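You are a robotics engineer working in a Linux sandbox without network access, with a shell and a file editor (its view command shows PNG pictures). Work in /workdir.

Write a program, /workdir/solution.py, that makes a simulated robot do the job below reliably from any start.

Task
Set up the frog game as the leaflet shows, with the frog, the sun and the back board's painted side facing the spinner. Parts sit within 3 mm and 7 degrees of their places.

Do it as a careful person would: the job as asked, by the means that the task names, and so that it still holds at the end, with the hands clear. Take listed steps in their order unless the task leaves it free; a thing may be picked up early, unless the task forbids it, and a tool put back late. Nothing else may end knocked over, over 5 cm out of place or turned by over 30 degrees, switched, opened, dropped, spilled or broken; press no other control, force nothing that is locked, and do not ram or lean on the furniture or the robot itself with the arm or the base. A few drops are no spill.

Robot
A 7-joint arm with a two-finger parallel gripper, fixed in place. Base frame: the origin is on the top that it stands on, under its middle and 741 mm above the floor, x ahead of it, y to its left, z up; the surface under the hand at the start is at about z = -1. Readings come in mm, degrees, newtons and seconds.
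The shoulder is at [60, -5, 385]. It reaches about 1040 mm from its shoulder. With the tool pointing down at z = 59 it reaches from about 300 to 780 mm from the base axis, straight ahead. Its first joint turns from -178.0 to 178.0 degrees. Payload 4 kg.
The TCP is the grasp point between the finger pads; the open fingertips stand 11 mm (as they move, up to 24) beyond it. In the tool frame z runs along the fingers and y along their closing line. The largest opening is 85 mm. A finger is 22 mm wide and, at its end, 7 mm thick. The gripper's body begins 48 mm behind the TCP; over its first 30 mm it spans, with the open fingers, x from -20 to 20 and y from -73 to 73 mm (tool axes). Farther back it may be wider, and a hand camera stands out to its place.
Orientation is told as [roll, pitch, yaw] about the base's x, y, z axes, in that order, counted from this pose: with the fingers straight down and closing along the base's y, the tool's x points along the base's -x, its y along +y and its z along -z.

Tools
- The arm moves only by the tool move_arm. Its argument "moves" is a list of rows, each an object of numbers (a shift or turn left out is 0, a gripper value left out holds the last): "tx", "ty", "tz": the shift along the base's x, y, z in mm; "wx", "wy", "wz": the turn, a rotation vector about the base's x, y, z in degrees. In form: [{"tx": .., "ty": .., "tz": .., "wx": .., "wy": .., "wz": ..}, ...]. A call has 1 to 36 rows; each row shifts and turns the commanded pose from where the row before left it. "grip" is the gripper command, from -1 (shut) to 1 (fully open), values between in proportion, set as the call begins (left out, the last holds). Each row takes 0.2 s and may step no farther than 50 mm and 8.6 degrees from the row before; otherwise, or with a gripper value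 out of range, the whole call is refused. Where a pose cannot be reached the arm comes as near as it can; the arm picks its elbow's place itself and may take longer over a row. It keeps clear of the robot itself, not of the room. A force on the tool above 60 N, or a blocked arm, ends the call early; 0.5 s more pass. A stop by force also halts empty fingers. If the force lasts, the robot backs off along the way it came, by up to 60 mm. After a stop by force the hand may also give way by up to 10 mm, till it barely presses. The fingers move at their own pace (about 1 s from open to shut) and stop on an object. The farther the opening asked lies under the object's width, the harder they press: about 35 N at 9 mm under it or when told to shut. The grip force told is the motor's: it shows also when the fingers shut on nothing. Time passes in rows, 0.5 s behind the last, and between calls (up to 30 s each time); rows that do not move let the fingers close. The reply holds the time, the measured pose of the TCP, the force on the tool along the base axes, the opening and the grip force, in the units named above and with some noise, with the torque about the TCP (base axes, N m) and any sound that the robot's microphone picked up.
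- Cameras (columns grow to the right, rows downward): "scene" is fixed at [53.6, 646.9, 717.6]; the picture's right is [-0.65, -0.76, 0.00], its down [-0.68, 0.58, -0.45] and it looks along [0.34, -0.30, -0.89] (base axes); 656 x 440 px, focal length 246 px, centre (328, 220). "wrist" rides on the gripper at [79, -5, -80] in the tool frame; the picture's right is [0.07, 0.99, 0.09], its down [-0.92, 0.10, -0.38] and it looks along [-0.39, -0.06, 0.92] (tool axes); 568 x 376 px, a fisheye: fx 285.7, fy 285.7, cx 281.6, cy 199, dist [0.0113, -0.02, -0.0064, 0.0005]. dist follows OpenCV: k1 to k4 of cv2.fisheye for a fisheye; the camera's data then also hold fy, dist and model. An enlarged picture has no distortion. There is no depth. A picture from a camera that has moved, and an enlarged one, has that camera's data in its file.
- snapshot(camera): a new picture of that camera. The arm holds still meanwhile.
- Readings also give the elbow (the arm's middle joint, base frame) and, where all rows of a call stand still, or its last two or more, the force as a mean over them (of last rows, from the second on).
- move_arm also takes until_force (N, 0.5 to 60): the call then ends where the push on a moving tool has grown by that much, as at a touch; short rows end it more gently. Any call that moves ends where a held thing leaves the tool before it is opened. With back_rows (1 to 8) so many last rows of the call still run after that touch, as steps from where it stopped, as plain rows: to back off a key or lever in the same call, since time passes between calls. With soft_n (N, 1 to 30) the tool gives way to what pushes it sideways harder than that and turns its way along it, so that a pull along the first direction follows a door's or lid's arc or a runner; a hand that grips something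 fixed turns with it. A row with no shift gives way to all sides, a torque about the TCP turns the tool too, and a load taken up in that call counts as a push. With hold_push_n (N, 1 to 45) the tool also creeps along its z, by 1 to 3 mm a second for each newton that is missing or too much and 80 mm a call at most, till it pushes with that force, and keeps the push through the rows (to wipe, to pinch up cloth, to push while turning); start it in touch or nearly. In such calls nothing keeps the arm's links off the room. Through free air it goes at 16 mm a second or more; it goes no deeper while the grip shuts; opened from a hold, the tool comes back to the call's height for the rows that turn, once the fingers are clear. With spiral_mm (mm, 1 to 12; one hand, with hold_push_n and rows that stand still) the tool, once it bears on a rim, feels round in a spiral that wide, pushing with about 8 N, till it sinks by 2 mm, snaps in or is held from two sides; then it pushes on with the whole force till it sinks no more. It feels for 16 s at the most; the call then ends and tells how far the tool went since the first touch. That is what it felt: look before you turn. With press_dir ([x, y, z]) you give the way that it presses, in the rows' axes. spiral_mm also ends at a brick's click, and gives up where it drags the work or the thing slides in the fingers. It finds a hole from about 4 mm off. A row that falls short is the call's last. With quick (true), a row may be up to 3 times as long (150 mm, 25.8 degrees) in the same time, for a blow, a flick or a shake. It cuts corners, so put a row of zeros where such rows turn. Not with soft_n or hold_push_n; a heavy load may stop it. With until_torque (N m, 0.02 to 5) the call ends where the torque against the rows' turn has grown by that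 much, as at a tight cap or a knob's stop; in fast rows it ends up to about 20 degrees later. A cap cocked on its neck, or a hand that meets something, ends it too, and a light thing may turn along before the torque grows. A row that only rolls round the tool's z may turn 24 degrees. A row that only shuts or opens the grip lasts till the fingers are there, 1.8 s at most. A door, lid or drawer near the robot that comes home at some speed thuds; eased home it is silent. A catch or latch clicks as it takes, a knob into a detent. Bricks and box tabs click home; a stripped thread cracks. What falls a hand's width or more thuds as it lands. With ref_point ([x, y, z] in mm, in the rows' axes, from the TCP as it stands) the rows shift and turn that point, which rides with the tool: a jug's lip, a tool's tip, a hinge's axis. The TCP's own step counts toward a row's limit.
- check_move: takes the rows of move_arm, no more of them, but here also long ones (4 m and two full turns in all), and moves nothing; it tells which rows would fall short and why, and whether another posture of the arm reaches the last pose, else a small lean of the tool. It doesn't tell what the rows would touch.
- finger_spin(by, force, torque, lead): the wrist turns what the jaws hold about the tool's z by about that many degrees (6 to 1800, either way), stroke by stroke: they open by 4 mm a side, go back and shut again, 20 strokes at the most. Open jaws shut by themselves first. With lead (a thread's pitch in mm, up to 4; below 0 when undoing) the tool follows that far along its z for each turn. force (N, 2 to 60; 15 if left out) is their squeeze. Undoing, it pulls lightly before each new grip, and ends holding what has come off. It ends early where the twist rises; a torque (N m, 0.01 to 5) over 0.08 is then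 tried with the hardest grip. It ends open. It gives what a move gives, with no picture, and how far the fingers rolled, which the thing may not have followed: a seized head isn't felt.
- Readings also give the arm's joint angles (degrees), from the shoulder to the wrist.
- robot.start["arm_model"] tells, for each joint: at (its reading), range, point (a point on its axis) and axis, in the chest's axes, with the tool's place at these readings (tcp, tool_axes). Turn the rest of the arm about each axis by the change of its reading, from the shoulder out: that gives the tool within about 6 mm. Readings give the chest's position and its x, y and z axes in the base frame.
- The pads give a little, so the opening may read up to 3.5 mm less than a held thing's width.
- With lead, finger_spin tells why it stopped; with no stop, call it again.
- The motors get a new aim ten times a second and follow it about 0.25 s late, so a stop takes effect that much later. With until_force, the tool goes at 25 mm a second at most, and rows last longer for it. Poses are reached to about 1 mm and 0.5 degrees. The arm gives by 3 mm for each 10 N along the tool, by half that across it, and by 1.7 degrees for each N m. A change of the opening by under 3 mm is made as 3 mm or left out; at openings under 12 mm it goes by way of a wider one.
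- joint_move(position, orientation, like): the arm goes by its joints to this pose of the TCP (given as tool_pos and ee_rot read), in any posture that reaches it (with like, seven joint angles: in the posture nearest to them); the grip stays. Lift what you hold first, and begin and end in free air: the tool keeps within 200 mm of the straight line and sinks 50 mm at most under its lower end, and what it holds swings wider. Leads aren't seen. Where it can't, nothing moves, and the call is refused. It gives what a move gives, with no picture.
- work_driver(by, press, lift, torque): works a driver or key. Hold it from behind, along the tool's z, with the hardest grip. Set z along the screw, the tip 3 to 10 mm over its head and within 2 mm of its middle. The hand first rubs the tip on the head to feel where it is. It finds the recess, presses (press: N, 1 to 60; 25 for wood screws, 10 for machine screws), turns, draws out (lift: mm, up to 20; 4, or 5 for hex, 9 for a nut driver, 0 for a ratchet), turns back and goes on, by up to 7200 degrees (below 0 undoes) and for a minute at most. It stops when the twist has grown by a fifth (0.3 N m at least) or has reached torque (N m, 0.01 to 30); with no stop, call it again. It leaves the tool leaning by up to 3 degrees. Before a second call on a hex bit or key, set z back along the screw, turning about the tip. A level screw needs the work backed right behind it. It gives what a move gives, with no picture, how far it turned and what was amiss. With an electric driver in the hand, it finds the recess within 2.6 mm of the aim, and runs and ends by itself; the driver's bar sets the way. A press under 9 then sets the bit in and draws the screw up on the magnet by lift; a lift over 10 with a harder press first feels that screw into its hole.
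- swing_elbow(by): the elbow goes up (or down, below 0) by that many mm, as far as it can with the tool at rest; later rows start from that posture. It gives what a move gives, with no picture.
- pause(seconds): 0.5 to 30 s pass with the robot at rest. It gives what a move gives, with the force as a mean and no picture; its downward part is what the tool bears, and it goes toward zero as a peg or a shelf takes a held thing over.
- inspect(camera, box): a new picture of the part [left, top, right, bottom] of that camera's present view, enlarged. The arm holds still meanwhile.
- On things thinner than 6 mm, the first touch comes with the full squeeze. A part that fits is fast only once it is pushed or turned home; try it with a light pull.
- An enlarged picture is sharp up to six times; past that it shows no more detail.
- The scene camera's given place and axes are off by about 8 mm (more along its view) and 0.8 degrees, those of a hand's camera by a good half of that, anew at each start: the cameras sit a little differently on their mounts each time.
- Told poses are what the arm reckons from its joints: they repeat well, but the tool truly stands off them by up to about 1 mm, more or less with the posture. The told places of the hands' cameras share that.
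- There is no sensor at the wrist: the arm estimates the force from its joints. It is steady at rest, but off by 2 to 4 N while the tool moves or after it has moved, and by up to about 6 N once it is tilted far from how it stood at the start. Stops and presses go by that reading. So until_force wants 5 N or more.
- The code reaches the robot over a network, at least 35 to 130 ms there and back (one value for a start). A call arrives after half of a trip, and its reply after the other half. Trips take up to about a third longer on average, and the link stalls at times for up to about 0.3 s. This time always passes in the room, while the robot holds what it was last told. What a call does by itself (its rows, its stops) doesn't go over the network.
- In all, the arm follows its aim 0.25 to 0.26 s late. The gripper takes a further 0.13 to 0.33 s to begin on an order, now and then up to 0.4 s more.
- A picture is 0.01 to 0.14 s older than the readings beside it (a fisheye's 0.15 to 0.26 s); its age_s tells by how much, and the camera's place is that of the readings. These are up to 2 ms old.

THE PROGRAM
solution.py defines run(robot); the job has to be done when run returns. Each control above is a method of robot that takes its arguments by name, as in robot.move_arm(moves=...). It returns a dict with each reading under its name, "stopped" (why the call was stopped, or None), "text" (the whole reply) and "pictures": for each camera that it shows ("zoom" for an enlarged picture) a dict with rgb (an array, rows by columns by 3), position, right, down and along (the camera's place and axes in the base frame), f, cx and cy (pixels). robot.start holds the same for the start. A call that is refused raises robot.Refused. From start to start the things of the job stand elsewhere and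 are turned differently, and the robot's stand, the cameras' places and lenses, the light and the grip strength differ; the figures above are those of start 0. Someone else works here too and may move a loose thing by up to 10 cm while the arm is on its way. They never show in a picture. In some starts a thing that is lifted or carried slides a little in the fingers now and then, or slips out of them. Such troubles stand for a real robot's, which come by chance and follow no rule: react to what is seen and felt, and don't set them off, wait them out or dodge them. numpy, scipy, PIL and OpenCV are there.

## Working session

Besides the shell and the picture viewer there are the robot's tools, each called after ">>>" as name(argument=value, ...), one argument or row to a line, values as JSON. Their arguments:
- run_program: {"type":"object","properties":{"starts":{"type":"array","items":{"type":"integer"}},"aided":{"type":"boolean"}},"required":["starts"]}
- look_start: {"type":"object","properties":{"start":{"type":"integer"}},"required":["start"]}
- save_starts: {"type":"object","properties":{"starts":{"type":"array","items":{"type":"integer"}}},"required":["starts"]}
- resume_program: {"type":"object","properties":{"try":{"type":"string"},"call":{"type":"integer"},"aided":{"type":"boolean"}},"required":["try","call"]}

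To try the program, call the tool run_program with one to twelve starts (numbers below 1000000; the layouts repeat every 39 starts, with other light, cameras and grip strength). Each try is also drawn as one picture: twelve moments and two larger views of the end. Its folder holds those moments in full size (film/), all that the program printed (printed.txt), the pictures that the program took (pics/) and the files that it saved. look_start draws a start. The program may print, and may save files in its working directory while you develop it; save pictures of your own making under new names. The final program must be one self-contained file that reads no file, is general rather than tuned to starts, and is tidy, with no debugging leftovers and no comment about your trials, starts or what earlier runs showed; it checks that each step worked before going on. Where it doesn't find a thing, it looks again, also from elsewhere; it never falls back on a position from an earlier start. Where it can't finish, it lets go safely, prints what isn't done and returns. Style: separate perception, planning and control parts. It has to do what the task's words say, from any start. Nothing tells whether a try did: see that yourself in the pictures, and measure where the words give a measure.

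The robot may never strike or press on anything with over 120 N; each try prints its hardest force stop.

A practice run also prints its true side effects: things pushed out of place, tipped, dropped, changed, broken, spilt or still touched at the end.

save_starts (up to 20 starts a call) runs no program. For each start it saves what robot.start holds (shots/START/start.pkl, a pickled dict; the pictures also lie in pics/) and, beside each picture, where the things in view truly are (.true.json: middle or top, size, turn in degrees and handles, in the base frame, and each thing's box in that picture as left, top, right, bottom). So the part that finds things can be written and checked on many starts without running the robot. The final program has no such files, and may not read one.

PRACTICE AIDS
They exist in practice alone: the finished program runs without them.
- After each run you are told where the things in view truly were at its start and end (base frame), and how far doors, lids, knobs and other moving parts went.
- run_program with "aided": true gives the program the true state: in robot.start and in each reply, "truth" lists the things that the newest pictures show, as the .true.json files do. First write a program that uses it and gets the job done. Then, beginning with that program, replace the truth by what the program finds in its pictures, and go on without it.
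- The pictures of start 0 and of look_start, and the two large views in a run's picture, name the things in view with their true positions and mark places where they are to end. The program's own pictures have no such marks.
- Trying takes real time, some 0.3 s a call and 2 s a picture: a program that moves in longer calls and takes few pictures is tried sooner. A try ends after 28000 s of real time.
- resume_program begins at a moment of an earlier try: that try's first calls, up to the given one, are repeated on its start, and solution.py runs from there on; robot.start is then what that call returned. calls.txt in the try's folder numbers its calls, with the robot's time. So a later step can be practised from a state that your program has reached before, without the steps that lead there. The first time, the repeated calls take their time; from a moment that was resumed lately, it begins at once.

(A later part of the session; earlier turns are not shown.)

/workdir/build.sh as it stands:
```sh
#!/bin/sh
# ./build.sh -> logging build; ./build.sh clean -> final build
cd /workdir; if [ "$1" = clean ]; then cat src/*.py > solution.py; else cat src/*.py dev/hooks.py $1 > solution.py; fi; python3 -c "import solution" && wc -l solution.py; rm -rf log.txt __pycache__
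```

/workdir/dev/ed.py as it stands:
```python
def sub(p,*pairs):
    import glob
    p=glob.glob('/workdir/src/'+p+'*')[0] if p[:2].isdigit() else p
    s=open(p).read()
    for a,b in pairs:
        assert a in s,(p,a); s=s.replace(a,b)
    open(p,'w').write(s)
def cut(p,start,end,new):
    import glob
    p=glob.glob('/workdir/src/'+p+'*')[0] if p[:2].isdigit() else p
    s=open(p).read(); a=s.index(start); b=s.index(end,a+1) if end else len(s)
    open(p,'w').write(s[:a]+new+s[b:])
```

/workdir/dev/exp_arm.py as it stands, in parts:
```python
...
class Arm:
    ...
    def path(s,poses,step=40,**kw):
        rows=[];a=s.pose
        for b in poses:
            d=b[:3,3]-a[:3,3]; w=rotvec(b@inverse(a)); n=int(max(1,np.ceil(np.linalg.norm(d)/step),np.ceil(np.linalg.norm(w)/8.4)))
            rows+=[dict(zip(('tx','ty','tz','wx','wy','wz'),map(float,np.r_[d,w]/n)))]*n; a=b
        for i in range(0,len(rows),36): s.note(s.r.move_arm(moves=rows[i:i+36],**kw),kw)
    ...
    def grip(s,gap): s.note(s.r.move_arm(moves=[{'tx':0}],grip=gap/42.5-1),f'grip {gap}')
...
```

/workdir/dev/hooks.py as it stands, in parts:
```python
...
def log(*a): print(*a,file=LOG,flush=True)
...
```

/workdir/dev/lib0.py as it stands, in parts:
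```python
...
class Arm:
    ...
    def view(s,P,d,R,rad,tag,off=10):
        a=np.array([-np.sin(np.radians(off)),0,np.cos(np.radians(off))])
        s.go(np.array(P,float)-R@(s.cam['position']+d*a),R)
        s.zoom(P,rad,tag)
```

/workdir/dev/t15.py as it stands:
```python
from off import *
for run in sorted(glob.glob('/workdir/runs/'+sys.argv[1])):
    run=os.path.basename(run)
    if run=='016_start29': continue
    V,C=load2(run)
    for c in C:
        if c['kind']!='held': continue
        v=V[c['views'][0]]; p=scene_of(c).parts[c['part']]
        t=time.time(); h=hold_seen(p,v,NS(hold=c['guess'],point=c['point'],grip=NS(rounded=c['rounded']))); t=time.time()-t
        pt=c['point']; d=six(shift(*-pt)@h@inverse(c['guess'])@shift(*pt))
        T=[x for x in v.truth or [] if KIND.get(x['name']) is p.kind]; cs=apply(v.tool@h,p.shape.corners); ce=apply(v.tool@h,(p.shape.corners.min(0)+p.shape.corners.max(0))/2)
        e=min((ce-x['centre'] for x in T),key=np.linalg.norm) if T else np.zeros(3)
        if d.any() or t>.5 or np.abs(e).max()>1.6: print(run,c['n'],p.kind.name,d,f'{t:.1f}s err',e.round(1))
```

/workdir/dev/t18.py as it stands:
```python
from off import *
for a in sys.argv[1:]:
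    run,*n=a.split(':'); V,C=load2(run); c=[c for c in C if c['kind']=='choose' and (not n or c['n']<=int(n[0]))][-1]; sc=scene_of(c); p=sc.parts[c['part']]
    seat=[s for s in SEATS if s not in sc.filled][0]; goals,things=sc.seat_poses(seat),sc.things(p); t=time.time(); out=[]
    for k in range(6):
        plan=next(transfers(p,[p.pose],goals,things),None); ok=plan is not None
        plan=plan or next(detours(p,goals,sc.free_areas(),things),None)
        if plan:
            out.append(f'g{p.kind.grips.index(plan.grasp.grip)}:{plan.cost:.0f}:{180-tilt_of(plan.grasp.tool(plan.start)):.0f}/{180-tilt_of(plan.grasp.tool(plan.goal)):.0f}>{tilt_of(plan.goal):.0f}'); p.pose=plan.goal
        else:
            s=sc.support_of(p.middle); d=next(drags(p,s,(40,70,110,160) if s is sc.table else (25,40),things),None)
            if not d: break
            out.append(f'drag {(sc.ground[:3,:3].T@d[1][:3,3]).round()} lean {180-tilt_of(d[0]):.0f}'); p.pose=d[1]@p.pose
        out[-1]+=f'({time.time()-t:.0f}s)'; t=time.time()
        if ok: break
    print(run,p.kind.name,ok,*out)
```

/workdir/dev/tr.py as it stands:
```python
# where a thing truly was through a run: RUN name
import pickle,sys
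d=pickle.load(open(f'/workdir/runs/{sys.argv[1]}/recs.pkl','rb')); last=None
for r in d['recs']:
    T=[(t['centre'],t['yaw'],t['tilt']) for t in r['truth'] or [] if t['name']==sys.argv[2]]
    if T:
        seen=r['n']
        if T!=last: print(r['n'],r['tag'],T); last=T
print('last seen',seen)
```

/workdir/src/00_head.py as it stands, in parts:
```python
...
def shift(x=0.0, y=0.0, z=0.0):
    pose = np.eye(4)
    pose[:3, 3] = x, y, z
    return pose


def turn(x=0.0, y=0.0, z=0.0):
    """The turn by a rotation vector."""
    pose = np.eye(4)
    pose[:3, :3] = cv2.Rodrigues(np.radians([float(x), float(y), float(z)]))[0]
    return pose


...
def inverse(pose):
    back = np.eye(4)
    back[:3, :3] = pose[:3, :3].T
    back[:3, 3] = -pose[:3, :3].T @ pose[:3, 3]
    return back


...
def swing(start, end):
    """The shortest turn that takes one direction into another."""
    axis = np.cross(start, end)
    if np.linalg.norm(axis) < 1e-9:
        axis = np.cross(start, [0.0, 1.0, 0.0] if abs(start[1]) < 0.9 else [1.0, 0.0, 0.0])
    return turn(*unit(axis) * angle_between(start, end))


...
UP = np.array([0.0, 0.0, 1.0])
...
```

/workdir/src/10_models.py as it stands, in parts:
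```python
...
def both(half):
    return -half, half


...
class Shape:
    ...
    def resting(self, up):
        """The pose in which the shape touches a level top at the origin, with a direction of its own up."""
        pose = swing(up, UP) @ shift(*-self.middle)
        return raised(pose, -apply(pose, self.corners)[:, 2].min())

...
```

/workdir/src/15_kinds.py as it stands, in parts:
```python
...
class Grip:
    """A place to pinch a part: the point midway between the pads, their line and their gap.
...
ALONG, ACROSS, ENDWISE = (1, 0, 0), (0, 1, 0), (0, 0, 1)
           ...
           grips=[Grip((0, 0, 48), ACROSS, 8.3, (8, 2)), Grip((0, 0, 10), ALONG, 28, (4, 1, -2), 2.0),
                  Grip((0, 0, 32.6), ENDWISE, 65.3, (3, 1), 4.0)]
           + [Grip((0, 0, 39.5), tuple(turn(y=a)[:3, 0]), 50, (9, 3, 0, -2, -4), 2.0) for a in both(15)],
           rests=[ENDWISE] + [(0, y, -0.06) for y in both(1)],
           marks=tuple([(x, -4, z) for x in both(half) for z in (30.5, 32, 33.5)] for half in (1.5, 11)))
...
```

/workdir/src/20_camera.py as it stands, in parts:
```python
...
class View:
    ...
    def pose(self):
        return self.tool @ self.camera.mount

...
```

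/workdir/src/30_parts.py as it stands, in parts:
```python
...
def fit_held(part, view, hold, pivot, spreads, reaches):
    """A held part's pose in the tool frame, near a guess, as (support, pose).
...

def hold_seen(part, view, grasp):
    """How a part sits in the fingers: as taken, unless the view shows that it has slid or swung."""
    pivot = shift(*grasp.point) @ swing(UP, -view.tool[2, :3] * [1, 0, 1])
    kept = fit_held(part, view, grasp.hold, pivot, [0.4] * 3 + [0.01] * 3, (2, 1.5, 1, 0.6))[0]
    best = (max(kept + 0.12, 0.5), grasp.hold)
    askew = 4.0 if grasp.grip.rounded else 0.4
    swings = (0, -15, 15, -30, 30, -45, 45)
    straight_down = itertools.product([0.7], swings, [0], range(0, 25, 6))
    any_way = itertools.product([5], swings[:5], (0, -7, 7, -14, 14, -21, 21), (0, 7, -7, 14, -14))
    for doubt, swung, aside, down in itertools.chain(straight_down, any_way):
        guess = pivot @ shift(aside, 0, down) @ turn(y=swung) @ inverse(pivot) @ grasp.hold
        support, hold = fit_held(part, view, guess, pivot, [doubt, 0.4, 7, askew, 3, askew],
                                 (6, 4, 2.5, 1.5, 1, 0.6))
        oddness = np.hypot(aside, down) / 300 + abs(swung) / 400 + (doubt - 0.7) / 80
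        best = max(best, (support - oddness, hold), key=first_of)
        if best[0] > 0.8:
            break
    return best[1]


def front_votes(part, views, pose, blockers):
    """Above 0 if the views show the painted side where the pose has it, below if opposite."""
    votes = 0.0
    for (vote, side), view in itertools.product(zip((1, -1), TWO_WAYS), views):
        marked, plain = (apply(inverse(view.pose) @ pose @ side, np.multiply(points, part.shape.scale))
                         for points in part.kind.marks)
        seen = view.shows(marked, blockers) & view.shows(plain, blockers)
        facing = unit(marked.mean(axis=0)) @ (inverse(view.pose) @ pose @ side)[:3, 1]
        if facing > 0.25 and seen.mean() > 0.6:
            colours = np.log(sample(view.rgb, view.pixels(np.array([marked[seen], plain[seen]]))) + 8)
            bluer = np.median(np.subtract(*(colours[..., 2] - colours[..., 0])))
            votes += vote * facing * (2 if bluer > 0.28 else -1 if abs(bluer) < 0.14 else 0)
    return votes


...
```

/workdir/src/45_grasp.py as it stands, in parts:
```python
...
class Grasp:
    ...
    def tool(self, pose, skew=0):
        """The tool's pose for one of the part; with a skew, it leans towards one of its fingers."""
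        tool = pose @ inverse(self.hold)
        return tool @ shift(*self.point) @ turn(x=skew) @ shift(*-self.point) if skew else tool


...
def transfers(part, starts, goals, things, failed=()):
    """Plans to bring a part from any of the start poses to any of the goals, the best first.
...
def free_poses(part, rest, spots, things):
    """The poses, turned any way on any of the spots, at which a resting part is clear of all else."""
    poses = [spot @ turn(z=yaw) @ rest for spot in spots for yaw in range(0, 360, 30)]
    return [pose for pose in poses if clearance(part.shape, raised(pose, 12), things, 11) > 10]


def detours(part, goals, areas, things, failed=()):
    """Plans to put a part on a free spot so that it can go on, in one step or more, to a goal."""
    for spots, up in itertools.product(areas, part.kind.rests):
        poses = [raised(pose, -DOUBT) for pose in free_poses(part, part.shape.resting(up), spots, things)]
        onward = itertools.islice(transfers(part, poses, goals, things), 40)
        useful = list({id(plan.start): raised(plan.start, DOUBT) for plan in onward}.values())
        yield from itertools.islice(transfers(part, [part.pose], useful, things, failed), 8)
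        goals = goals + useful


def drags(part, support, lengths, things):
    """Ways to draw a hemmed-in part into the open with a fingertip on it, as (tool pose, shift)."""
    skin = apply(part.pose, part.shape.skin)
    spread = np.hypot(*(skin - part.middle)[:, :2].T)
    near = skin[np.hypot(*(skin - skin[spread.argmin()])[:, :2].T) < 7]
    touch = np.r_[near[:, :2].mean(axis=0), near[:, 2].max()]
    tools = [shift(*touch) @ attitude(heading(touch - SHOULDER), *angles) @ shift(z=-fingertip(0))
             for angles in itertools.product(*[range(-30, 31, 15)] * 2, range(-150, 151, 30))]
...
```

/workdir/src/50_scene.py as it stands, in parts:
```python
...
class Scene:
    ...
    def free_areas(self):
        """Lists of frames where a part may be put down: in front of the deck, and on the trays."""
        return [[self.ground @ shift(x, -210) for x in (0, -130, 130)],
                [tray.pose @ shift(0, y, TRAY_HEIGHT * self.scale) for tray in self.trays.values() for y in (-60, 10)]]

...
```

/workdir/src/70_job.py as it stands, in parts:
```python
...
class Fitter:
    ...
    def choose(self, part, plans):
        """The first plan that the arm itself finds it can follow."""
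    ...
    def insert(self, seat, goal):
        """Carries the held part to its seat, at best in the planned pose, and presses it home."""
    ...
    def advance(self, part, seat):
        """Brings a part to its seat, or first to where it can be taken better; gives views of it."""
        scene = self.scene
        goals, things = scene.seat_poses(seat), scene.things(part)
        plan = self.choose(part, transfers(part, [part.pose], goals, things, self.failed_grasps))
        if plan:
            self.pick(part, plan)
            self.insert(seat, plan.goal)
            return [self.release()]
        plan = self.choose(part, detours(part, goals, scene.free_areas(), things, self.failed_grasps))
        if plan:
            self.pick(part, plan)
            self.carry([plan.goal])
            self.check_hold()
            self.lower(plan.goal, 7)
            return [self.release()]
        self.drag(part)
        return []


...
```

View /workdir/dev/v.png

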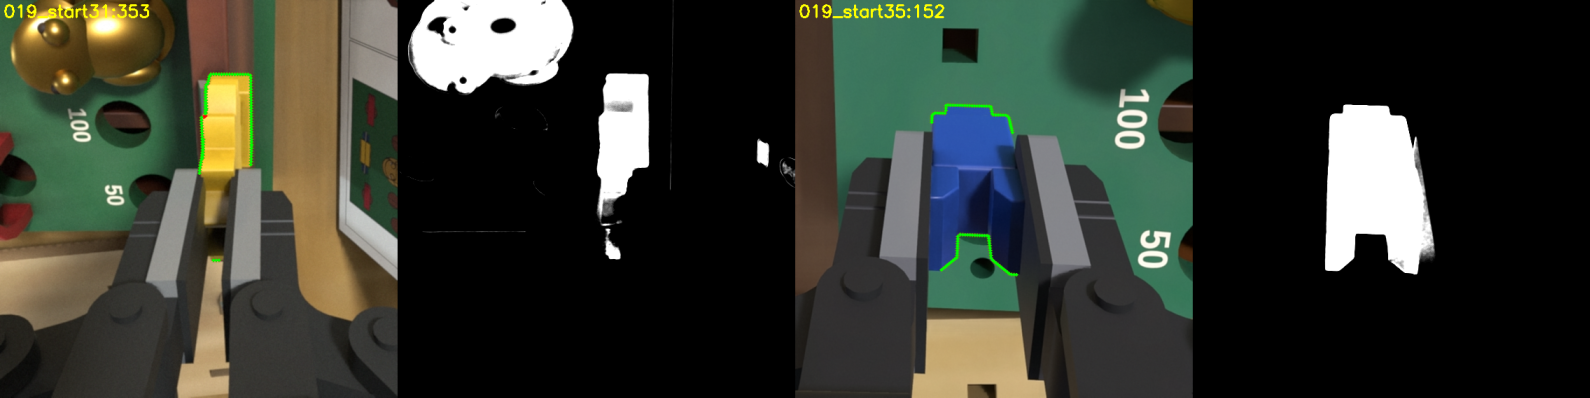

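```bash
cd /workdir && cat > /tmp/e.py <<'E'
import sys; sys.path.insert(0,'/workdir/dev')
from ed import *
cut('30','def hold_seen(','def front_votes(','''def hold_seen(part, view, grasp):
    """How a part sits in the fingers: as taken, unless the view shows that it has slid or swung."""
    pivot = shift(*grasp.point) @ swing(UP, -view.tool[2, :3] * [1, 0, 1])
    askew = 4.0 if grasp.grip.rounded else 0.4

    def slid(doubt, swung, aside, down):
        guess = pivot @ shift(aside, 0, down) @ turn(y=swung) @ inverse(pivot) @ grasp.hold
        support, hold = fit_held(part, view, guess, pivot, [doubt, 0.4, 7, askew, 3, askew],
                                 (6, 4, 2.5, 1.5, 1, 0.6))
        return support - np.hypot(aside, down) / 300 - abs(swung) / 400 - doubt / 90, hold

    kept = fit_held(part, view, grasp.hold, pivot, [0.4] * 3 + [0.01] * 3, (2, 1.5, 1, 0.6))[0]
    best = (max(kept + 0.11, 0.5), grasp.hold)
    searches = [(1.0, [0.7], [0], [0], range(0, 25, 6)),
                (0.92, [0.7], (-15, 15, -30, 30, -45, 45), [0], range(0, 25, 6)),
                (0.85, [5], range(-30, 31, 15), range(-21, 22, 7), range(-14, 15, 7))]
    for enough, *guesses in searches:
        if best[0] < enough:
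            best = max(best, *itertools.starmap(slid, itertools.product(*guesses)), key=first_of)
    return best[1]


''')
sub('45',('''        goals = goals + useful

''','''        goals = goals + useful


def rescues(part, areas, things, failed=()):
    """Plans to bring a part into the open, in any of its rests or turned as it now lies."""
    for spots, up in itertools.product(areas, part.kind.rests + [part.pose[2, :3]]):
        poses = free_poses(part, part.shape.resting(up), spots, things)
        yield from itertools.islice(transfers(part, [part.pose], poses, things, failed), 4)

'''))
sub('70',('''        plan = self.choose(part, detours(part, goals, scene.free_areas(), things, self.failed_grasps))
''','''        plan = (self.choose(part, detours(part, goals, scene.free_areas(), things, self.failed_grasps))
                or self.choose(part, rescues(part, scene.free_areas(), things, self.failed_grasps)))
'''))
sub('15',('''                  Grip((0, 0, 32.6), ENDWISE, 65.3, (3, 1), 4.0)]
''','''                  Grip((0, 0, 8), ACROSS, 14, (6, 0), 4.0), Grip((0, 0, 32.6), ENDWISE, 65.3, (3, 1), 4.0)]
           + [Grip((x, 0, 39.5), ACROSS, 8.3, (6, 2), 2.5) for x in both(13)]
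'''),('rests=[ENDWISE] + [(0, y, -0.06) for y in both(1)],','rests=[ENDWISE] + [(0, y, -0.06) for y in both(1)] + [(x, 0, 0.28) for x in both(1)],'))
E
python3 /tmp/e.py; cd dev; sed -i 's/plan=plan or next(detours(p,goals,sc.free_areas(),things),None)/plan=plan or next(detours(p,goals,sc.free_areas(),things),None) or next(rescues(p,sc.free_areas(),things),None)/' t18.py; cat mc.py; (timeout 500 python3 t18.py 019_start17 019_start17:375 018_start18:865 018_start23:650 &  timeout 500 python3 t15.py '019*' 2>&1 | cut -c1-120; wait)
```

```text
# planner coverage for dropped parts: mc.py SEATINDEX N [seed]
from off import *
si=int(sys.argv[1]); N=int(sys.argv[2]); seed=int(sys.argv[3]) if len(sys.argv)>3 else 0; seat=SEATS[si]; res=[]
def case(k):
    rng=np.random.default_rng(k); n=int(rng.integers(39)); sc=layout(n)
    for s in SEATS[:si+1]:
        c=[p for p in sc.parts if p.kind is s.kind and p not in sc.filled.values()]
        p=min(c,key=lambda p:1e9 if p.pose is None else sc.miss(p.pose,s)[0])
        if s is not seat: p.pose=sc.seat_poses(s)[0]; sc.filled[s]=p
    if p.pose is None: return None
    a,b=p.middle,sc.seat_poses(seat)[0][:3,3]; R=[r for r in p.shape.rests]
    hs=np.array([apply(r,p.shape.middle)[2] for r in R]); w=(hs.min()/hs)**3
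    for _ in range(300):
        xy=(a+(b-a)*rng.uniform(0,1)+rng.normal(0,35,3))[:2]; ri=rng.choice(len(R),p=w/w.sum()); P=shift(*xy)@turn(z=rng.uniform(0,360))@R[ri]
        for nm,t in [('deck',sc.deck)]+[('tray',t) for t in sc.trays.values()]+[('table',sc.table)]:
            if np.all(np.abs(apply(inverse(t.pose),[*xy,0]))[:2]<t.shape.bounds[0,1,:2]): break
        P=raised(P,apply(t.pose,t.shape.bounds[0,1])[2])
        if clearance(p.shape,raised(P,.6),sc.things(p),1)>0.3: p.pose=P; return n,sc,p,nm,ri,rng
for k in range(seed,seed+N):
    c=case(k)
    if not c: continue
    n,sc,p,nm,ri,rng=c; loc=apply(inverse(sc.ground),p.middle).round(); gap=clearance(p.shape,raised(p.pose,.6),[t for t in sc.things(p) if t is not sc.table and not(nm=='deck' and t is sc.deck) and not (nm=='tray' and t in sc.trays.values())])
    steps=[]; t0=time.time(); ok=False
    for step in range(5):
        p.pose=moved(p.pose,rng.normal(0,[.4,.4,.6,1,1,1]))
        p.pose=min((p.pose@same for same in p.kind.symmetries),key=lambda q:round(tilt_of(q)))
        goals,things=sc.seat_poses(seat),sc.things(p)
        plan=next(transfers(p,[p.pose],goals,things),None); ok=plan is not None
        plan=plan or next(detours(p,goals,sc.free_areas(),things),None)
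        if not plan: break
        steps.append(f'g{p.kind.grips.index(plan.grasp.grip)}:{plan.cost:.0f}:{180-tilt_of(plan.grasp.tool(plan.start)):.0f}/{180-tilt_of(plan.grasp.tool(plan.goal)):.0f}>{tilt_of(plan.goal):.0f}'); p.pose=plan.goal
        if ok: break
    res.append((ok,len(steps),time.time()-t0))
    if not ok or len(steps)>2 or '-v' in sys.argv: print(k,'L',n,nm,'rest',ri,loc,f'gap {gap:.0f}','OK' if ok else 'FAIL',*steps,f'{res[-1][2]:.0f}s',flush=True)
r=np.array(res); print(seat.name,'ok',r[:,0].mean().round(2),'of',len(r),'steps',np.bincount(r[r[:,0]>0,1].astype(int)),'t',r[:,2].mean().round(1),r[:,2].max().round())
019_start17 86 frog [ 0. -0.  0.  0.  0.  0.] 1.3s err [ 0.2 -0.5  0.8]
019_start17 189 spinner [ 0.1  0.1  5.4 -0.6  0.2  0.2] 0.2s err [-0.6  0.2 -0.5]
019_start17 303 back board [-0. -0. -0.  0.  0.  0.] 0.0s err [ 0.4 -0.5  2.5]
019_start24 90 frog [-0.5 -0.2  1.  -0.4 -1.  -0.3] 1.2s err [ 0.3  0.2 -0.2]
019_start24 126 post [-0.  0.  0.  0.  0.  0.] 0.0s err [ 0.2 -0.  -1.8]
019_start31 319 back board [ 0.  -0.6  1.4  0.7 -1.5 -0. ] 0.1s err [ 1.1 -0.3 -1.7]
019_start31 353 sun [-0.1 -0.2 13.3  0.3 -2.3  0. ] 0.2s err [0.4 0.3 0.5]
019_start31 363 sun [-0.1 -0.2 13.2  0.2 -2.2  0. ] 0.2s err [ 0.5 -0.1  1.2]
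019_start31 377 sun [-0.1 -0.2 13.1  0.2 -2.   0.1] 0.2s err [0.4 0.9 0.4]
019_start32 156 post [-0. -0.  0.  0.  0.  0.] 0.0s err [ 0.3 -0.3  2.8]
019_start32 313 bridge [-1.4 -0.4  3.9 -0.1 -5.8 -0.1] 1.2s err [0.4 0.9 1.7]
019_start32 350 back board [-0.   0.2  1.4 -0.3 -0.5 -0. ] 0.1s err [-0.4  0.2 -1.9]
019_start32 386 sun [-0.  -0.5  3.4  0.3 -0.5  0.1] 0.2s err [-0.2 -0.3  0.2]
019_start33 412 bridge [-0.  0.  0.  0.  0.  0.] 0.0s err [-0.2 -0.3 -1.8]
019_start34 91 frog [-0.6  0.1  0.2  0.  -0.9 -0.5] 1.3s err [-0.7  0.4  0.4]
019_start34 126 post [-0.1  0.1 -1.2 -0.6  0.8  0.2] 0.2s err [-0.1 -0.5 -1.6]
019_start37 88 frog [-0. -0.  0.  0.  0.  0.] 1.1s err [-0.4 -0.8  1.1]
019_start37 122 post [ 0. -0. -0.  0.  0.  0.] 0.0s err [ 0.2 -0.7  1.6]
019_start37 155 post [0. 0. 0. 0. 0. 0.] 0.0s err [-0.1  0.6  1.6]
019_start17 sun True g0:2:23/23>74(22s) g5:8:44/30>0(0s)
019_start17 sun True g0:1:7/16>74(20s) g5:8:44/30>0(0s)
018_start18 sun True g2:4:8/8>74(41s) g0:5:29/45>0(0s)
018_start23 sun True drag [-35. -20.   0.] lean 0(100s) g6:17:49/47>0(3s)
```

```bash
cd /workdir && cat dev/drop.py && sed -i 's/SEED=1/SEED=2/' dev/drop.py && ./build.sh dev/drop.py
```

```text
# ---- development only: let go of parts on the way, to practise recovery ----
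_carry=Fitter.carry; DROP={}
def carry(self,goals):
    arm=self.arm
    if not DROP:
        rng=DROP['rng']=np.random.default_rng(int(abs(RB[0].start['tool_pos'][0])*10)+SEED)
        DROP['todo']=list(SETS[rng.integers(len(SETS))]); log('! DROPS',DROP['todo'])
    if arm.held.kind.name in DROP['todo'] and TAG[0]=='insert':
        DROP['todo'].remove(arm.held.kind.name)
        way=self.carry_way(arm.tool,arm.held,arm.grasp,goals[0]); k=max(1,int(len(way)*DROP['rng'].uniform(0.1,1)))
        arm.follow(way[:k],30); log('! DROP',arm.held.kind.name,k,len(way),f'#{RB[0].n}')
        arm.robot.move_arm(moves=[STILL],grip=float(min(1,2*(arm.gap+12)/85-1))); arm.robot.move_arm(moves=[dict(tz=15.)]*2); arm.shut()
    return _carry(self,goals)
Fitter.carry=carry
SEED=1; SETS=[('frog','spinner','bridge','sun'),('post','back board','sun'),('frog','back board')]
2274 solution.py
```

>>> run_program(
  starts=[41,42,50,55,57,62,65,69],
  aided=true,
)

```text
start 41: the program ran to its end; ended at 1494 s after 837 calls; force stops 0; side effects: none; picture: runs/020_start41/film.png
truly, at the start (base frame, mm): frog game deck middle [458.0, -11.0, 18.0], turned -142.0 degrees; spinner post middle [736.0, 176.0, 19.0], turned 133.0 degrees; spinner post middle [292.0, -133.0, 19.0], turned 42.0 degrees; spinner middle [263.0, -168.0, 20.0], turned 107.0 degrees; bridge middle [643.0, 264.0, 20.0], turned 133.0 degrees; bridge middle [580.0, 202.0, 20.0], turned -46.0 degrees; brass frog middle [673.0, 121.0, 24.0], turned 134.0 degrees; painted back board middle [222.0, -215.0, 43.0], turned -41.0 degrees; sun face middle [332.0, -178.0, 38.0], turned 48.0 degrees; frog board middle [660.0, 184.0, -1.0], turned -136.0 degrees; frog game leaflet middle [676.0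, -150.0, 123.0], turned -137.0 degrees
truly, at the end (base frame, mm): frog game deck middle [458.0, -11.0, 18.0], turned -142.0 degrees; spinner post middle [397.0, 15.0, 57.0], turned 38.0 degrees; spinner post middle [448.0, 55.0, 57.0], turned 38.0 degrees; spinner middle [422.0, 36.0, 72.0], turned 38.0 degrees; bridge middle [359.0, -27.0, 58.0], turned 38.0 degrees; bridge middle [497.0, 81.0, 58.0], turned 38.0 degrees; brass frog middle [469.0, -24.0, 62.0], turned -141.0 degrees; painted back board middle [509.0, -75.0, 82.0], turned -142.0 degrees
truly, parts that move: bread bin lid turns from 0 (shut) to 78 (open) degrees: -0 at the start, -0 to -0 on the way, -0 at the end
frog: it slipped out of the fingers; trying again.
spinner: it slipped out of the fingers; trying again.
left bridge: it slipped out of the fingers; trying again.
sun: it slipped out of the fingers; trying again.
sun: the fingers did not close on it; trying again.
sun: the hand cannot take it as it lies; trying again.
Stopped: the sun is nowhere to be seen.
Not in place: sun.

start 42: the program ran to its end; ended at 974 s after 680 calls; force stops 0; side effects: none; picture: runs/020_start42/film.png
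truly, at the start (base frame, mm): frog game deck middle [551.0, -13.0, 26.0], turned -150.0 degrees; spinner post middle [374.0, -113.0, 27.0], turned -157.0 degrees; spinner middle [297.0, -60.0, 29.0], turned 58.0 degrees; bridge middle [774.0, 216.0, 29.0], turned 120.0 degrees; bridge middle [691.0, 168.0, 29.0], turned -60.0 degrees; brass frog middle [768.0, 57.0, 33.0], turned 120.0 degrees; painted back board middle [270.0, -169.0, 54.0], turned -62.0 degrees; sun face middle [396.0, -198.0, 48.0], turned 28.0 degrees; frog game leaflet middle [704.0, -230.0, 129.0], turned -147.0 degrees; spinner board middle [327.0, -138.0, 12.0], turned -152.0 degrees
truly, at the end (base frame, mm): frog game deck middle [551.0, -13.0, 26.0], turned -150.0 degrees; spinner post middle [488.0, 25.0, 69.0], turned 30.0 degrees; spinner post middle [550.0, 60.0, 69.0], turned -150.0 degrees; spinner middle [519.0, 42.0, 86.0], turned -150.0 degrees; bridge middle [442.0, -15.0, 70.0], turned -150.0 degrees; bridge middle [606.0, 82.0, 70.0], turned -150.0 degrees; brass frog middle [561.0, -30.0, 74.0], turned -148.0 degrees; painted back board middle [596.0, -89.0, 96.0], turned -150.0 degrees; sun face middle [597.0, -90.0, 171.0], turned -150.0 degrees; frog board middle [771.0, 127.0, 5.0], turned -150.0 degrees; spinner board middle [327.0, -138.0, 12.0], turned -152.0 degrees
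truly, parts that move: pizza box front wall turns from 90 (shut) to 0 (open) degrees: -0 at the start, -0 to -0 on the way, -0 at the end; pizza box inner wall turns from 90 (shut) to 0 (open) degrees: 0 at the start, 0 to 0 on the way, 0 at the end
frog: it slipped out of the fingers; trying again.
spinner: it has moved; trying again.
spinner: it slipped out of the fingers; trying again.
left bridge: it slipped out of the fingers; trying again.
right bridge: it slipped out of the fingers; trying again.
sun: it slipped out of the fingers; trying again.
The frog game is set up.

start 50: the program ran to its end; ended at 2230 s after 1285 calls; force stops 0; side effects: none; picture: runs/020_start50/film.png
truly, at the start (base frame, mm): frog game deck middle [596.0, 42.0, 19.0], turned -150.0 degrees; spinner post middle [901.0, 233.0, 17.0], turned 14.0 degrees; spinner post middle [398.0, -48.0, 20.0], turned 35.0 degrees; spinner middle [351.0, -15.0, 21.0], turned 13.0 degrees; bridge middle [771.0, 282.0, 21.0], turned 124.0 degrees; bridge middle [701.0, 234.0, 21.0], turned -56.0 degrees; brass frog middle [774.0, 143.0, 25.0], turned 124.0 degrees; painted back board middle [324.0, -119.0, 44.0], turned -46.0 degrees; sun face middle [418.0, -113.0, 39.0], turned 34.0 degrees; frog board middle [772.0, 204.0, 1.0], turned -146.0 degrees; spinner board middle [364.0, -80.0, 7.0], turned -136.0 degrees; frog game leaflet middle [732.0, -152.0, 126.0], turned -147.0 degrees
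truly, at the end (base frame, mm): frog game deck middle [589.0, 50.0, 19.0], turned -154.0 degrees; spinner post middle [536.0, 86.0, 57.0], turned 27.0 degrees; spinner post middle [592.0, 114.0, 57.0], turned -154.0 degrees; spinner middle [565.0, 100.0, 71.0], turned 26.0 degrees; bridge middle [494.0, 55.0, 58.0], turned -154.0 degrees; bridge middle [643.0, 128.0, 58.0], turned -153.0 degrees; brass frog middle [597.0, 35.0, 61.0], turned -154.0 degrees; painted back board middle [623.0, -19.0, 80.0], turned -154.0 degrees; sun face middle [623.0, -20.0, 145.0], turned -154.0 degrees; frog board middle [772.0, 204.0, 1.0], turned -146.0 degrees; frog game leaflet middle [739.0, -164.0, 126.0], turned -144.0 degrees
left post: it slipped out of the fingers; trying again.
back board: it slipped out of the fingers; trying again.
back board: it does not come to sit in its place; trying again.
sun: it slipped out of the fingers; trying again.
sun: it has moved; trying again.
The frog game is set up.

start 55: the program ran to its end; ended at 2512 s after 1236 calls; force stops 0; side effects: none; picture: runs/020_start55/film.png
truly, at the start (base frame, mm): frog game deck middle [505.0, -32.0, 21.0], turned -146.0 degrees; spinner post middle [796.0, 99.0, 22.0], turned 32.0 degrees; spinner post middle [318.0, -134.0, 22.0], turned -53.0 degrees; spinner middle [261.0, -60.0, 24.0], turned -120.0 degrees; bridge middle [718.0, 213.0, 24.0], turned 122.0 degrees; bridge middle [637.0, 162.0, 24.0], turned -58.0 degrees; brass frog middle [716.0, 55.0, 28.0], turned 122.0 degrees; painted back board middle [218.0, -195.0, 49.0], turned -59.0 degrees; sun face middle [344.0, -218.0, 43.0], turned 31.0 degrees; frog game leaflet middle [596.0, -276.0,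 125.0], turned -149.0 degrees; spinner board middle [273.0, -162.0, 8.0], turned -149.0 degrees
truly, at the end (base frame, mm): frog game deck middle [505.0, -31.0, 21.0], turned -146.0 degrees; spinner post middle [441.0, 1.0, 64.0], turned 34.0 degrees; spinner post middle [499.0, 41.0, 64.0], turned 34.0 degrees; spinner middle [469.0, 21.0, 80.0], turned -146.0 degrees; bridge middle [398.0, -41.0, 65.0], turned 34.0 degrees; bridge middle [554.0, 66.0, 65.0], turned -146.0 degrees; brass frog middle [516.0, -46.0, 69.0], turned -146.0 degrees; painted back board middle [555.0, -104.0, 90.0], turned -146.0 degrees; sun face middle [556.0, -104.0, 164.0], turned -145.0 degrees; frog board middle [717.0, 124.0, 1.0], turned -148.0 degrees; spinner board middle [270.0, -160.0, 8.0], turned -148.0 degrees
frog: it slipped out of the fingers; trying again.
back board: it slipped out of the fingers; trying again.
back board: it has moved; trying again.
back board: it does not come to sit in its place; trying again.
back board: it does not come to sit in its place; trying again.
The frog game is set up.

start 57: the program ran to its end; ended at 1075 s after 727 calls; force stops 0; side effects: none; picture: runs/020_start57/film.png
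truly, at the start (base frame, mm): frog game deck middle [460.0, 44.0, 18.0], turned -137.0 degrees; spinner post middle [723.0, 227.0, 19.0], turned 45.0 degrees; spinner post middle [297.0, -109.0, 19.0], turned 18.0 degrees; spinner middle [227.0, -113.0, 21.0], turned -95.0 degrees; bridge middle [629.0, 316.0, 21.0], turned 135.0 degrees; bridge middle [565.0, 253.0, 21.0], turned -45.0 degrees; brass frog middle [659.0, 171.0, 24.0], turned 135.0 degrees; painted back board middle [203.0, -165.0, 44.0], turned -60.0 degrees; sun face middle [301.0, -205.0, 39.0], turned 46.0 degrees; frog game leaflet middle [648.0, -123.0, 124.0], turned -139.0 degrees; spinner board middle [254.0, -135.0, 5.0], turned -150.0 degrees
truly, at the end (base frame, mm): frog game deck middle [460.0, 44.0, 18.0], turned -137.0 degrees; spinner post middle [395.0, 64.0, 58.0], turned 43.0 degrees; spinner post middle [442.0, 110.0, 58.0], turned 43.0 degrees; spinner middle [418.0, 87.0, 74.0], turned -136.0 degrees; bridge middle [360.0, 19.0, 59.0], turned 44.0 degrees; bridge middle [490.0, 140.0, 59.0], turned 42.0 degrees; brass frog middle [473.0, 30.0, 63.0], turned -135.0 degrees; painted back board middle [516.0, -17.0, 83.0], turned -137.0 degrees; sun face middle [517.0, -17.0, 153.0], turned -137.0 degrees; frog board middle [646.0, 234.0, -1.0], turned -135.0 degrees; spinner board middle [254.0, -135.0, 5.0], turned -150.0 degrees
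frog: it slipped out of the fingers; trying again.
spinner: it has moved; trying again.
spinner: it slipped out of the fingers; trying again.
left bridge: it slipped out of the fingers; trying again.
sun: it slipped out of the fingers; trying again.
sun: it slipped out of the fingers; trying again.
The frog game is set up.

start 62: the program ran to its end; ended at 788 s after 550 calls; force stops 0; side effects: none; picture: runs/020_start62/film.png
truly, at the start (base frame, mm): frog game deck middle [492.0, 156.0, 24.0], turned -120.0 degrees; spinner post middle [692.0, 374.0, 25.0], turned -118.0 degrees; spinner post middle [347.0, -45.0, 25.0], turned 139.0 degrees; spinner middle [288.0, -33.0, 27.0], turned 79.0 degrees; bridge middle [585.0, 437.0, 26.0], turned 147.0 degrees; bridge middle [539.0, 365.0, 26.0], turned -33.0 degrees; brass frog middle [644.0, 309.0, 30.0], turned 147.0 degrees; painted back board middle [287.0, -130.0, 49.0], turned -35.0 degrees; sun face middle [411.0, -111.0, 44.0], turned 68.0 degrees; frog board middle [618.0, 365.0, 6.0], turned -123.0 degrees
truly, at the end (base frame, mm): frog game deck middle [496.0, 151.0, 24.0], turned -118.0 degrees; spinner post middle [431.0, 151.0, 62.0], turned -118.0 degrees; spinner post middle [461.0, 206.0, 62.0], turned -118.0 degrees; spinner middle [446.0, 179.0, 77.0], turned 62.0 degrees; bridge middle [414.0, 100.0, 64.0], turned 62.0 degrees; bridge middle [494.0, 248.0, 64.0], turned -118.0 degrees; brass frog middle [511.0, 144.0, 67.0], turned -118.0 degrees; painted back board middle [565.0, 114.0, 86.0], turned -118.0 degrees; sun face middle [565.0, 115.0, 152.0], turned -118.0 degrees; frog board middle [618.0, 365.0, 6.0], turned -123.0 degrees
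truly, parts that move: bread bin lid turns from 0 (shut) to 78 (open) degrees: -0 at the start, -0 to -0 on the way, -0 at the end
frog: it slipped out of the fingers; trying again.
back board: it slipped out of the fingers; trying again.
The frog game is set up.

start 65: the program ran to its end; ended at 747 s after 555 calls; force stops 0; side effects: none; picture: runs/020_start65/film.png
truly, at the start (base frame, mm): frog game deck middle [464.0, 150.0, 22.0], turned -125.0 degrees; spinner post middle [693.0, 374.0, 23.0], turned -120.0 degrees; spinner post middle [329.0, -6.0, 23.0], turned 147.0 degrees; spinner middle [260.0, 53.0, 25.0], turned -179.0 degrees; bridge middle [582.0, 448.0, 25.0], turned 145.0 degrees; bridge middle [528.0, 373.0, 25.0], turned -36.0 degrees; brass frog middle [637.0, 307.0, 29.0], turned 140.0 degrees; painted back board middle [268.0, -101.0, 49.0], turned -33.0 degrees; sun face middle [362.0, -73.0, 44.0], turned -132.0 degrees
truly, at the end (base frame, mm): frog game deck middle [465.0, 150.0, 22.0], turned -125.0 degrees; spinner post middle [395.0, 158.0, 63.0], turned -125.0 degrees; spinner post middle [434.0, 213.0, 63.0], turned -124.0 degrees; spinner middle [414.0, 186.0, 79.0], turned -124.0 degrees; bridge middle [371.0, 105.0, 65.0], turned 55.0 degrees; bridge middle [474.0, 254.0, 65.0], turned -125.0 degrees; brass frog middle [481.0, 140.0, 69.0], turned -125.0 degrees; painted back board middle [535.0, 103.0, 89.0], turned -125.0 degrees; sun face middle [535.0, 102.0, 160.0], turned -125.0 degrees; frog board middle [613.0, 369.0, 3.0], turned -126.0 degrees; spinner board middle [301.0, -49.0, 9.0], turned -123.0 degrees
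frog: it slipped out of the fingers; trying again.
back board: it slipped out of the fingers; trying again.
The frog game is set up.

start 69: the program ran to its end; ended at 1098 s after 760 calls; force stops 0; side effects: none; picture: runs/020_start69/film.png
truly, at the start (base frame, mm): frog game deck middle [480.0, -75.0, 20.0], turned -142.0 degrees; spinner post middle [780.0, 62.0, 21.0], turned 122.0 degrees; spinner post middle [286.0, -161.0, 21.0], turned 131.0 degrees; spinner middle [174.0, -122.0, 22.0], turned -21.0 degrees; bridge middle [705.0, 169.0, 22.0], turned 123.0 degrees; bridge middle [628.0, 120.0, 22.0], turned -57.0 degrees; brass frog middle [705.0, 19.0, 26.0], turned 123.0 degrees; painted back board middle [202.0, -234.0, 46.0], turned -49.0 degrees; sun face middle [318.0, -211.0, 40.0], turned 44.0 degrees; frog game leaflet middle [618.0, -271.0, 124.0], turned -146.0 degrees; frog board middle [705.0, 85.0, 0.0], turned -147.0 degrees
truly, at the end (base frame, mm): frog game deck middle [480.0, -75.0, 20.0], turned -142.0 degrees; spinner post middle [417.0, -48.0, 60.0], turned 38.0 degrees; spinner post middle [469.0, -8.0, 60.0], turned -142.0 degrees; spinner middle [443.0, -28.0, 76.0], turned 38.0 degrees; bridge middle [379.0, -90.0, 61.0], turned 38.0 degrees; bridge middle [520.0, 19.0, 61.0], turned 37.0 degrees; brass frog middle [491.0, -90.0, 65.0], turned -143.0 degrees; painted back board middle [531.0, -142.0, 85.0], turned -142.0 degrees; sun face middle [532.0, -142.0, 156.0], turned -142.0 degrees; frog board middle [705.0, 85.0, 0.0], turned -147.0 degrees; spinner board middle [248.0, -194.0, 6.0], turned -139.0 degrees
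frog: it slipped out of the fingers; trying again.
spinner: it slipped out of the fingers; trying again.
left bridge: it slipped out of the fingers; trying again.
sun: it slipped out of the fingers; trying again.
sun: it slipped out of the fingers; trying again.
sun: it slipped out of the fingers; trying again.
sun: it slipped out of the fingers; trying again.
The frog game is set up.
```

```bash
cd /workdir/dev; cat > st.sh <<'E'
#!/bin/sh
# steps from the first DROP of a part: st.sh RUN part
sed -n "/! DROP $2/,/= fill $2/p" /workdir/runs/$1/log.txt | awk '/^  #/{n=$1} /^= (choose|pick|lower|press_home F)|^! |^> drag/{print n,$0}' | grep -v 'fill failed\|NONE' | sed 's/  */ /g; s/back board/bb/; s/gcost/gc/; s/= choose //; s/\. / /g; s/= lower None/low/' | cut -c1-${3:-125}
E
chmod +x st.sh; ./st.sh 020_start41 sun; python3 tr.py 020_start41 'sun face' | tail -6; ./st.sh 020_start69 sun; ./st.sh 020_start57 sun;  ./st.sh 020_start55 back
```

```text
 ! DROP sun 6 29 #493
#496 ! insert failed #496: it slipped out of the fingers
#547 cost 8.7 g1 sun tilt 94>93 gc 3.0 open 41 skew 15 pick [636 -42 25 7 9 -36.] put [523 28 24 4 11 -20.]
#558 ! pick failed #558: the fingers did not close on it
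#599 > drag #599 t=902.9
#600 ! drag failed #600: the hand cannot take it as it lies
4  [([332.0, -178.0, 38.0], 48.0, 0)]
239 find_deck [([353.0, -209.0, 18.0], 5.0, 102)]
296 find_deck [([362.0, -212.0, 12.0], 4.0, 94)]
500 find_deck [([518.0, -340.0, -3.0], -168.0, 94)]
562 find_deck [([567.0, -326.0, -2.0], 116.0, 90)]
last seen 836
 ! DROP sun 11 20 #480
#483 ! insert failed #483: it slipped out of the fingers
#525 cost 2.2 g1 sun tilt 93>93 gc 2.0 open 41 skew 0 pick [334 -45 35 2 4 -26.] put [463 19 19 3 3 -42.]
#537 = pick gap 30.8 width 28.2
#543 ! lower failed #543: it slipped out of the fingers
#584 cost 11.3 g7 sun tilt 93>0 gc 3.5 open 63 skew 0 pick [253 55 13 -43 -22 -62.] put [590 2 48 30 36 -18.]
#592 = pick gap 48.9 width 50.4
#599 low [-1.2 -0.2 0.1 -0.5 0.3 -0.1]
#607 cost 0.0 g0 sun tilt 0>0 gc 0.0 open 21 skew 0 pick [ 428 24 57 0 0 -135.] put [ 492 -17 188 -0 -0 -126.]
#616 = pick gap 8.0 width 8.4
#618 ! insert failed #618: it slipped out of the fingers
#660 cost 1.1 g0 sun tilt 0>0 gc 0.0 open 21 skew 0 pick [498 26 57 -9 12 39.] put [546 -10 188 -11 10 47.]
#671 = pick gap 8.0 width 8.4
#673 ! insert failed #673: it slipped out of the fingers
#715 cost 1.5 g0 sun tilt 0>0 gc 0.0 open 21 skew 0 pick [ 433 18 57 -0 0 -134.] put [ 492 -17 188 -0 -0 -126.]
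#724 = pick gap 8.0 width 8.4
#736 low [ 0.3 0.3 0 -0.2 -0.2 -0 ]
 ! DROP sun 4 19 #537
#540 ! insert failed #540: it slipped out of the fingers
#607 cost 7.2 g1 sun tilt 107>93 gc 3.0 open 35 skew 0 pick [429 -45 36 19 10 -83.] put [647 31 20 10 32 -18.]
#618 = pick gap 28.1 width 27.8
#624 ! lower failed #624: it slipped out of the fingers
#664 cost 11.4 g6 sun tilt 93>0 gc 3.5 open 63 skew 0 pick [321 63 15 -36 -18 -64.] put [587 32 44 7 54 -26.]
#673 = pick gap 47.9 width 49.7
#680 low [ 0.4 -0.7 0.3 -0.4 0.1 -0 ]
#688 cost 0.1 g0 sun tilt 0>0 gc 0.0 open 21 skew 0 pick [ 321 38 56 0 0 -115.] put [ 456 -2 185 -0 0 -135.]
#697 = pick gap 7.9 width 8.3
#705 low [-0.5 0.4 0.3 -0.3 0 -0.1]
 ! DROP bb 12 17 #329
#332 ! insert failed #332: it slipped out of the fingers
#374 cost 7.0 g4 bb tilt 54>0 gc 2.0 open 28 skew 0 pick [266 -3 36 -46 -25 24.] put [560 -6 78 -5 6 41.]
#379 ! pick failed #379: it has moved
#438 > drag #438 t=597.7
#473 > drag #473 t=685.0
#508 > drag #508 t=773.7
#556 > drag #556 t=907.3
#589 > drag #589 t=985.3
#635 > drag #635 t=1098.7
#683 > drag #683 t=1223.8
#743 > drag #743 t=1367.3
#786 > drag #786 t=1478.9
#829 > drag #829 t=1590.8
#872 > drag #872 t=1708.3
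#915 > drag #915 t=1825.7
#958 > drag #958 t=1943.9
#1005 > drag #1005 t=2065.8
#1073 > drag #1073 t=2223.2
#1121 cost 12.6 g9 bb tilt 89>90 gc 4.0 open 85 skew 0 pick [425 -78 28 42 16 -70.] put [652 10 146 26 36 144.]
#1130 = pick gap 79.6 width 80.0
#1138 low [-0.1 0.1 -0.1 -0.3 -0.3 0.3]
#1147 cost 8.3 g0 bb tilt 90>0 gc 0.0 open 28 skew 0 pick [670 38 119 -17 33 26.] put [377 -41 122 51 -13 75.]
#1158 = pick gap 14.8 width 14.8
#1179 low [ 0.4 0.2 -0.3 0.1 0.3 0.2]
```

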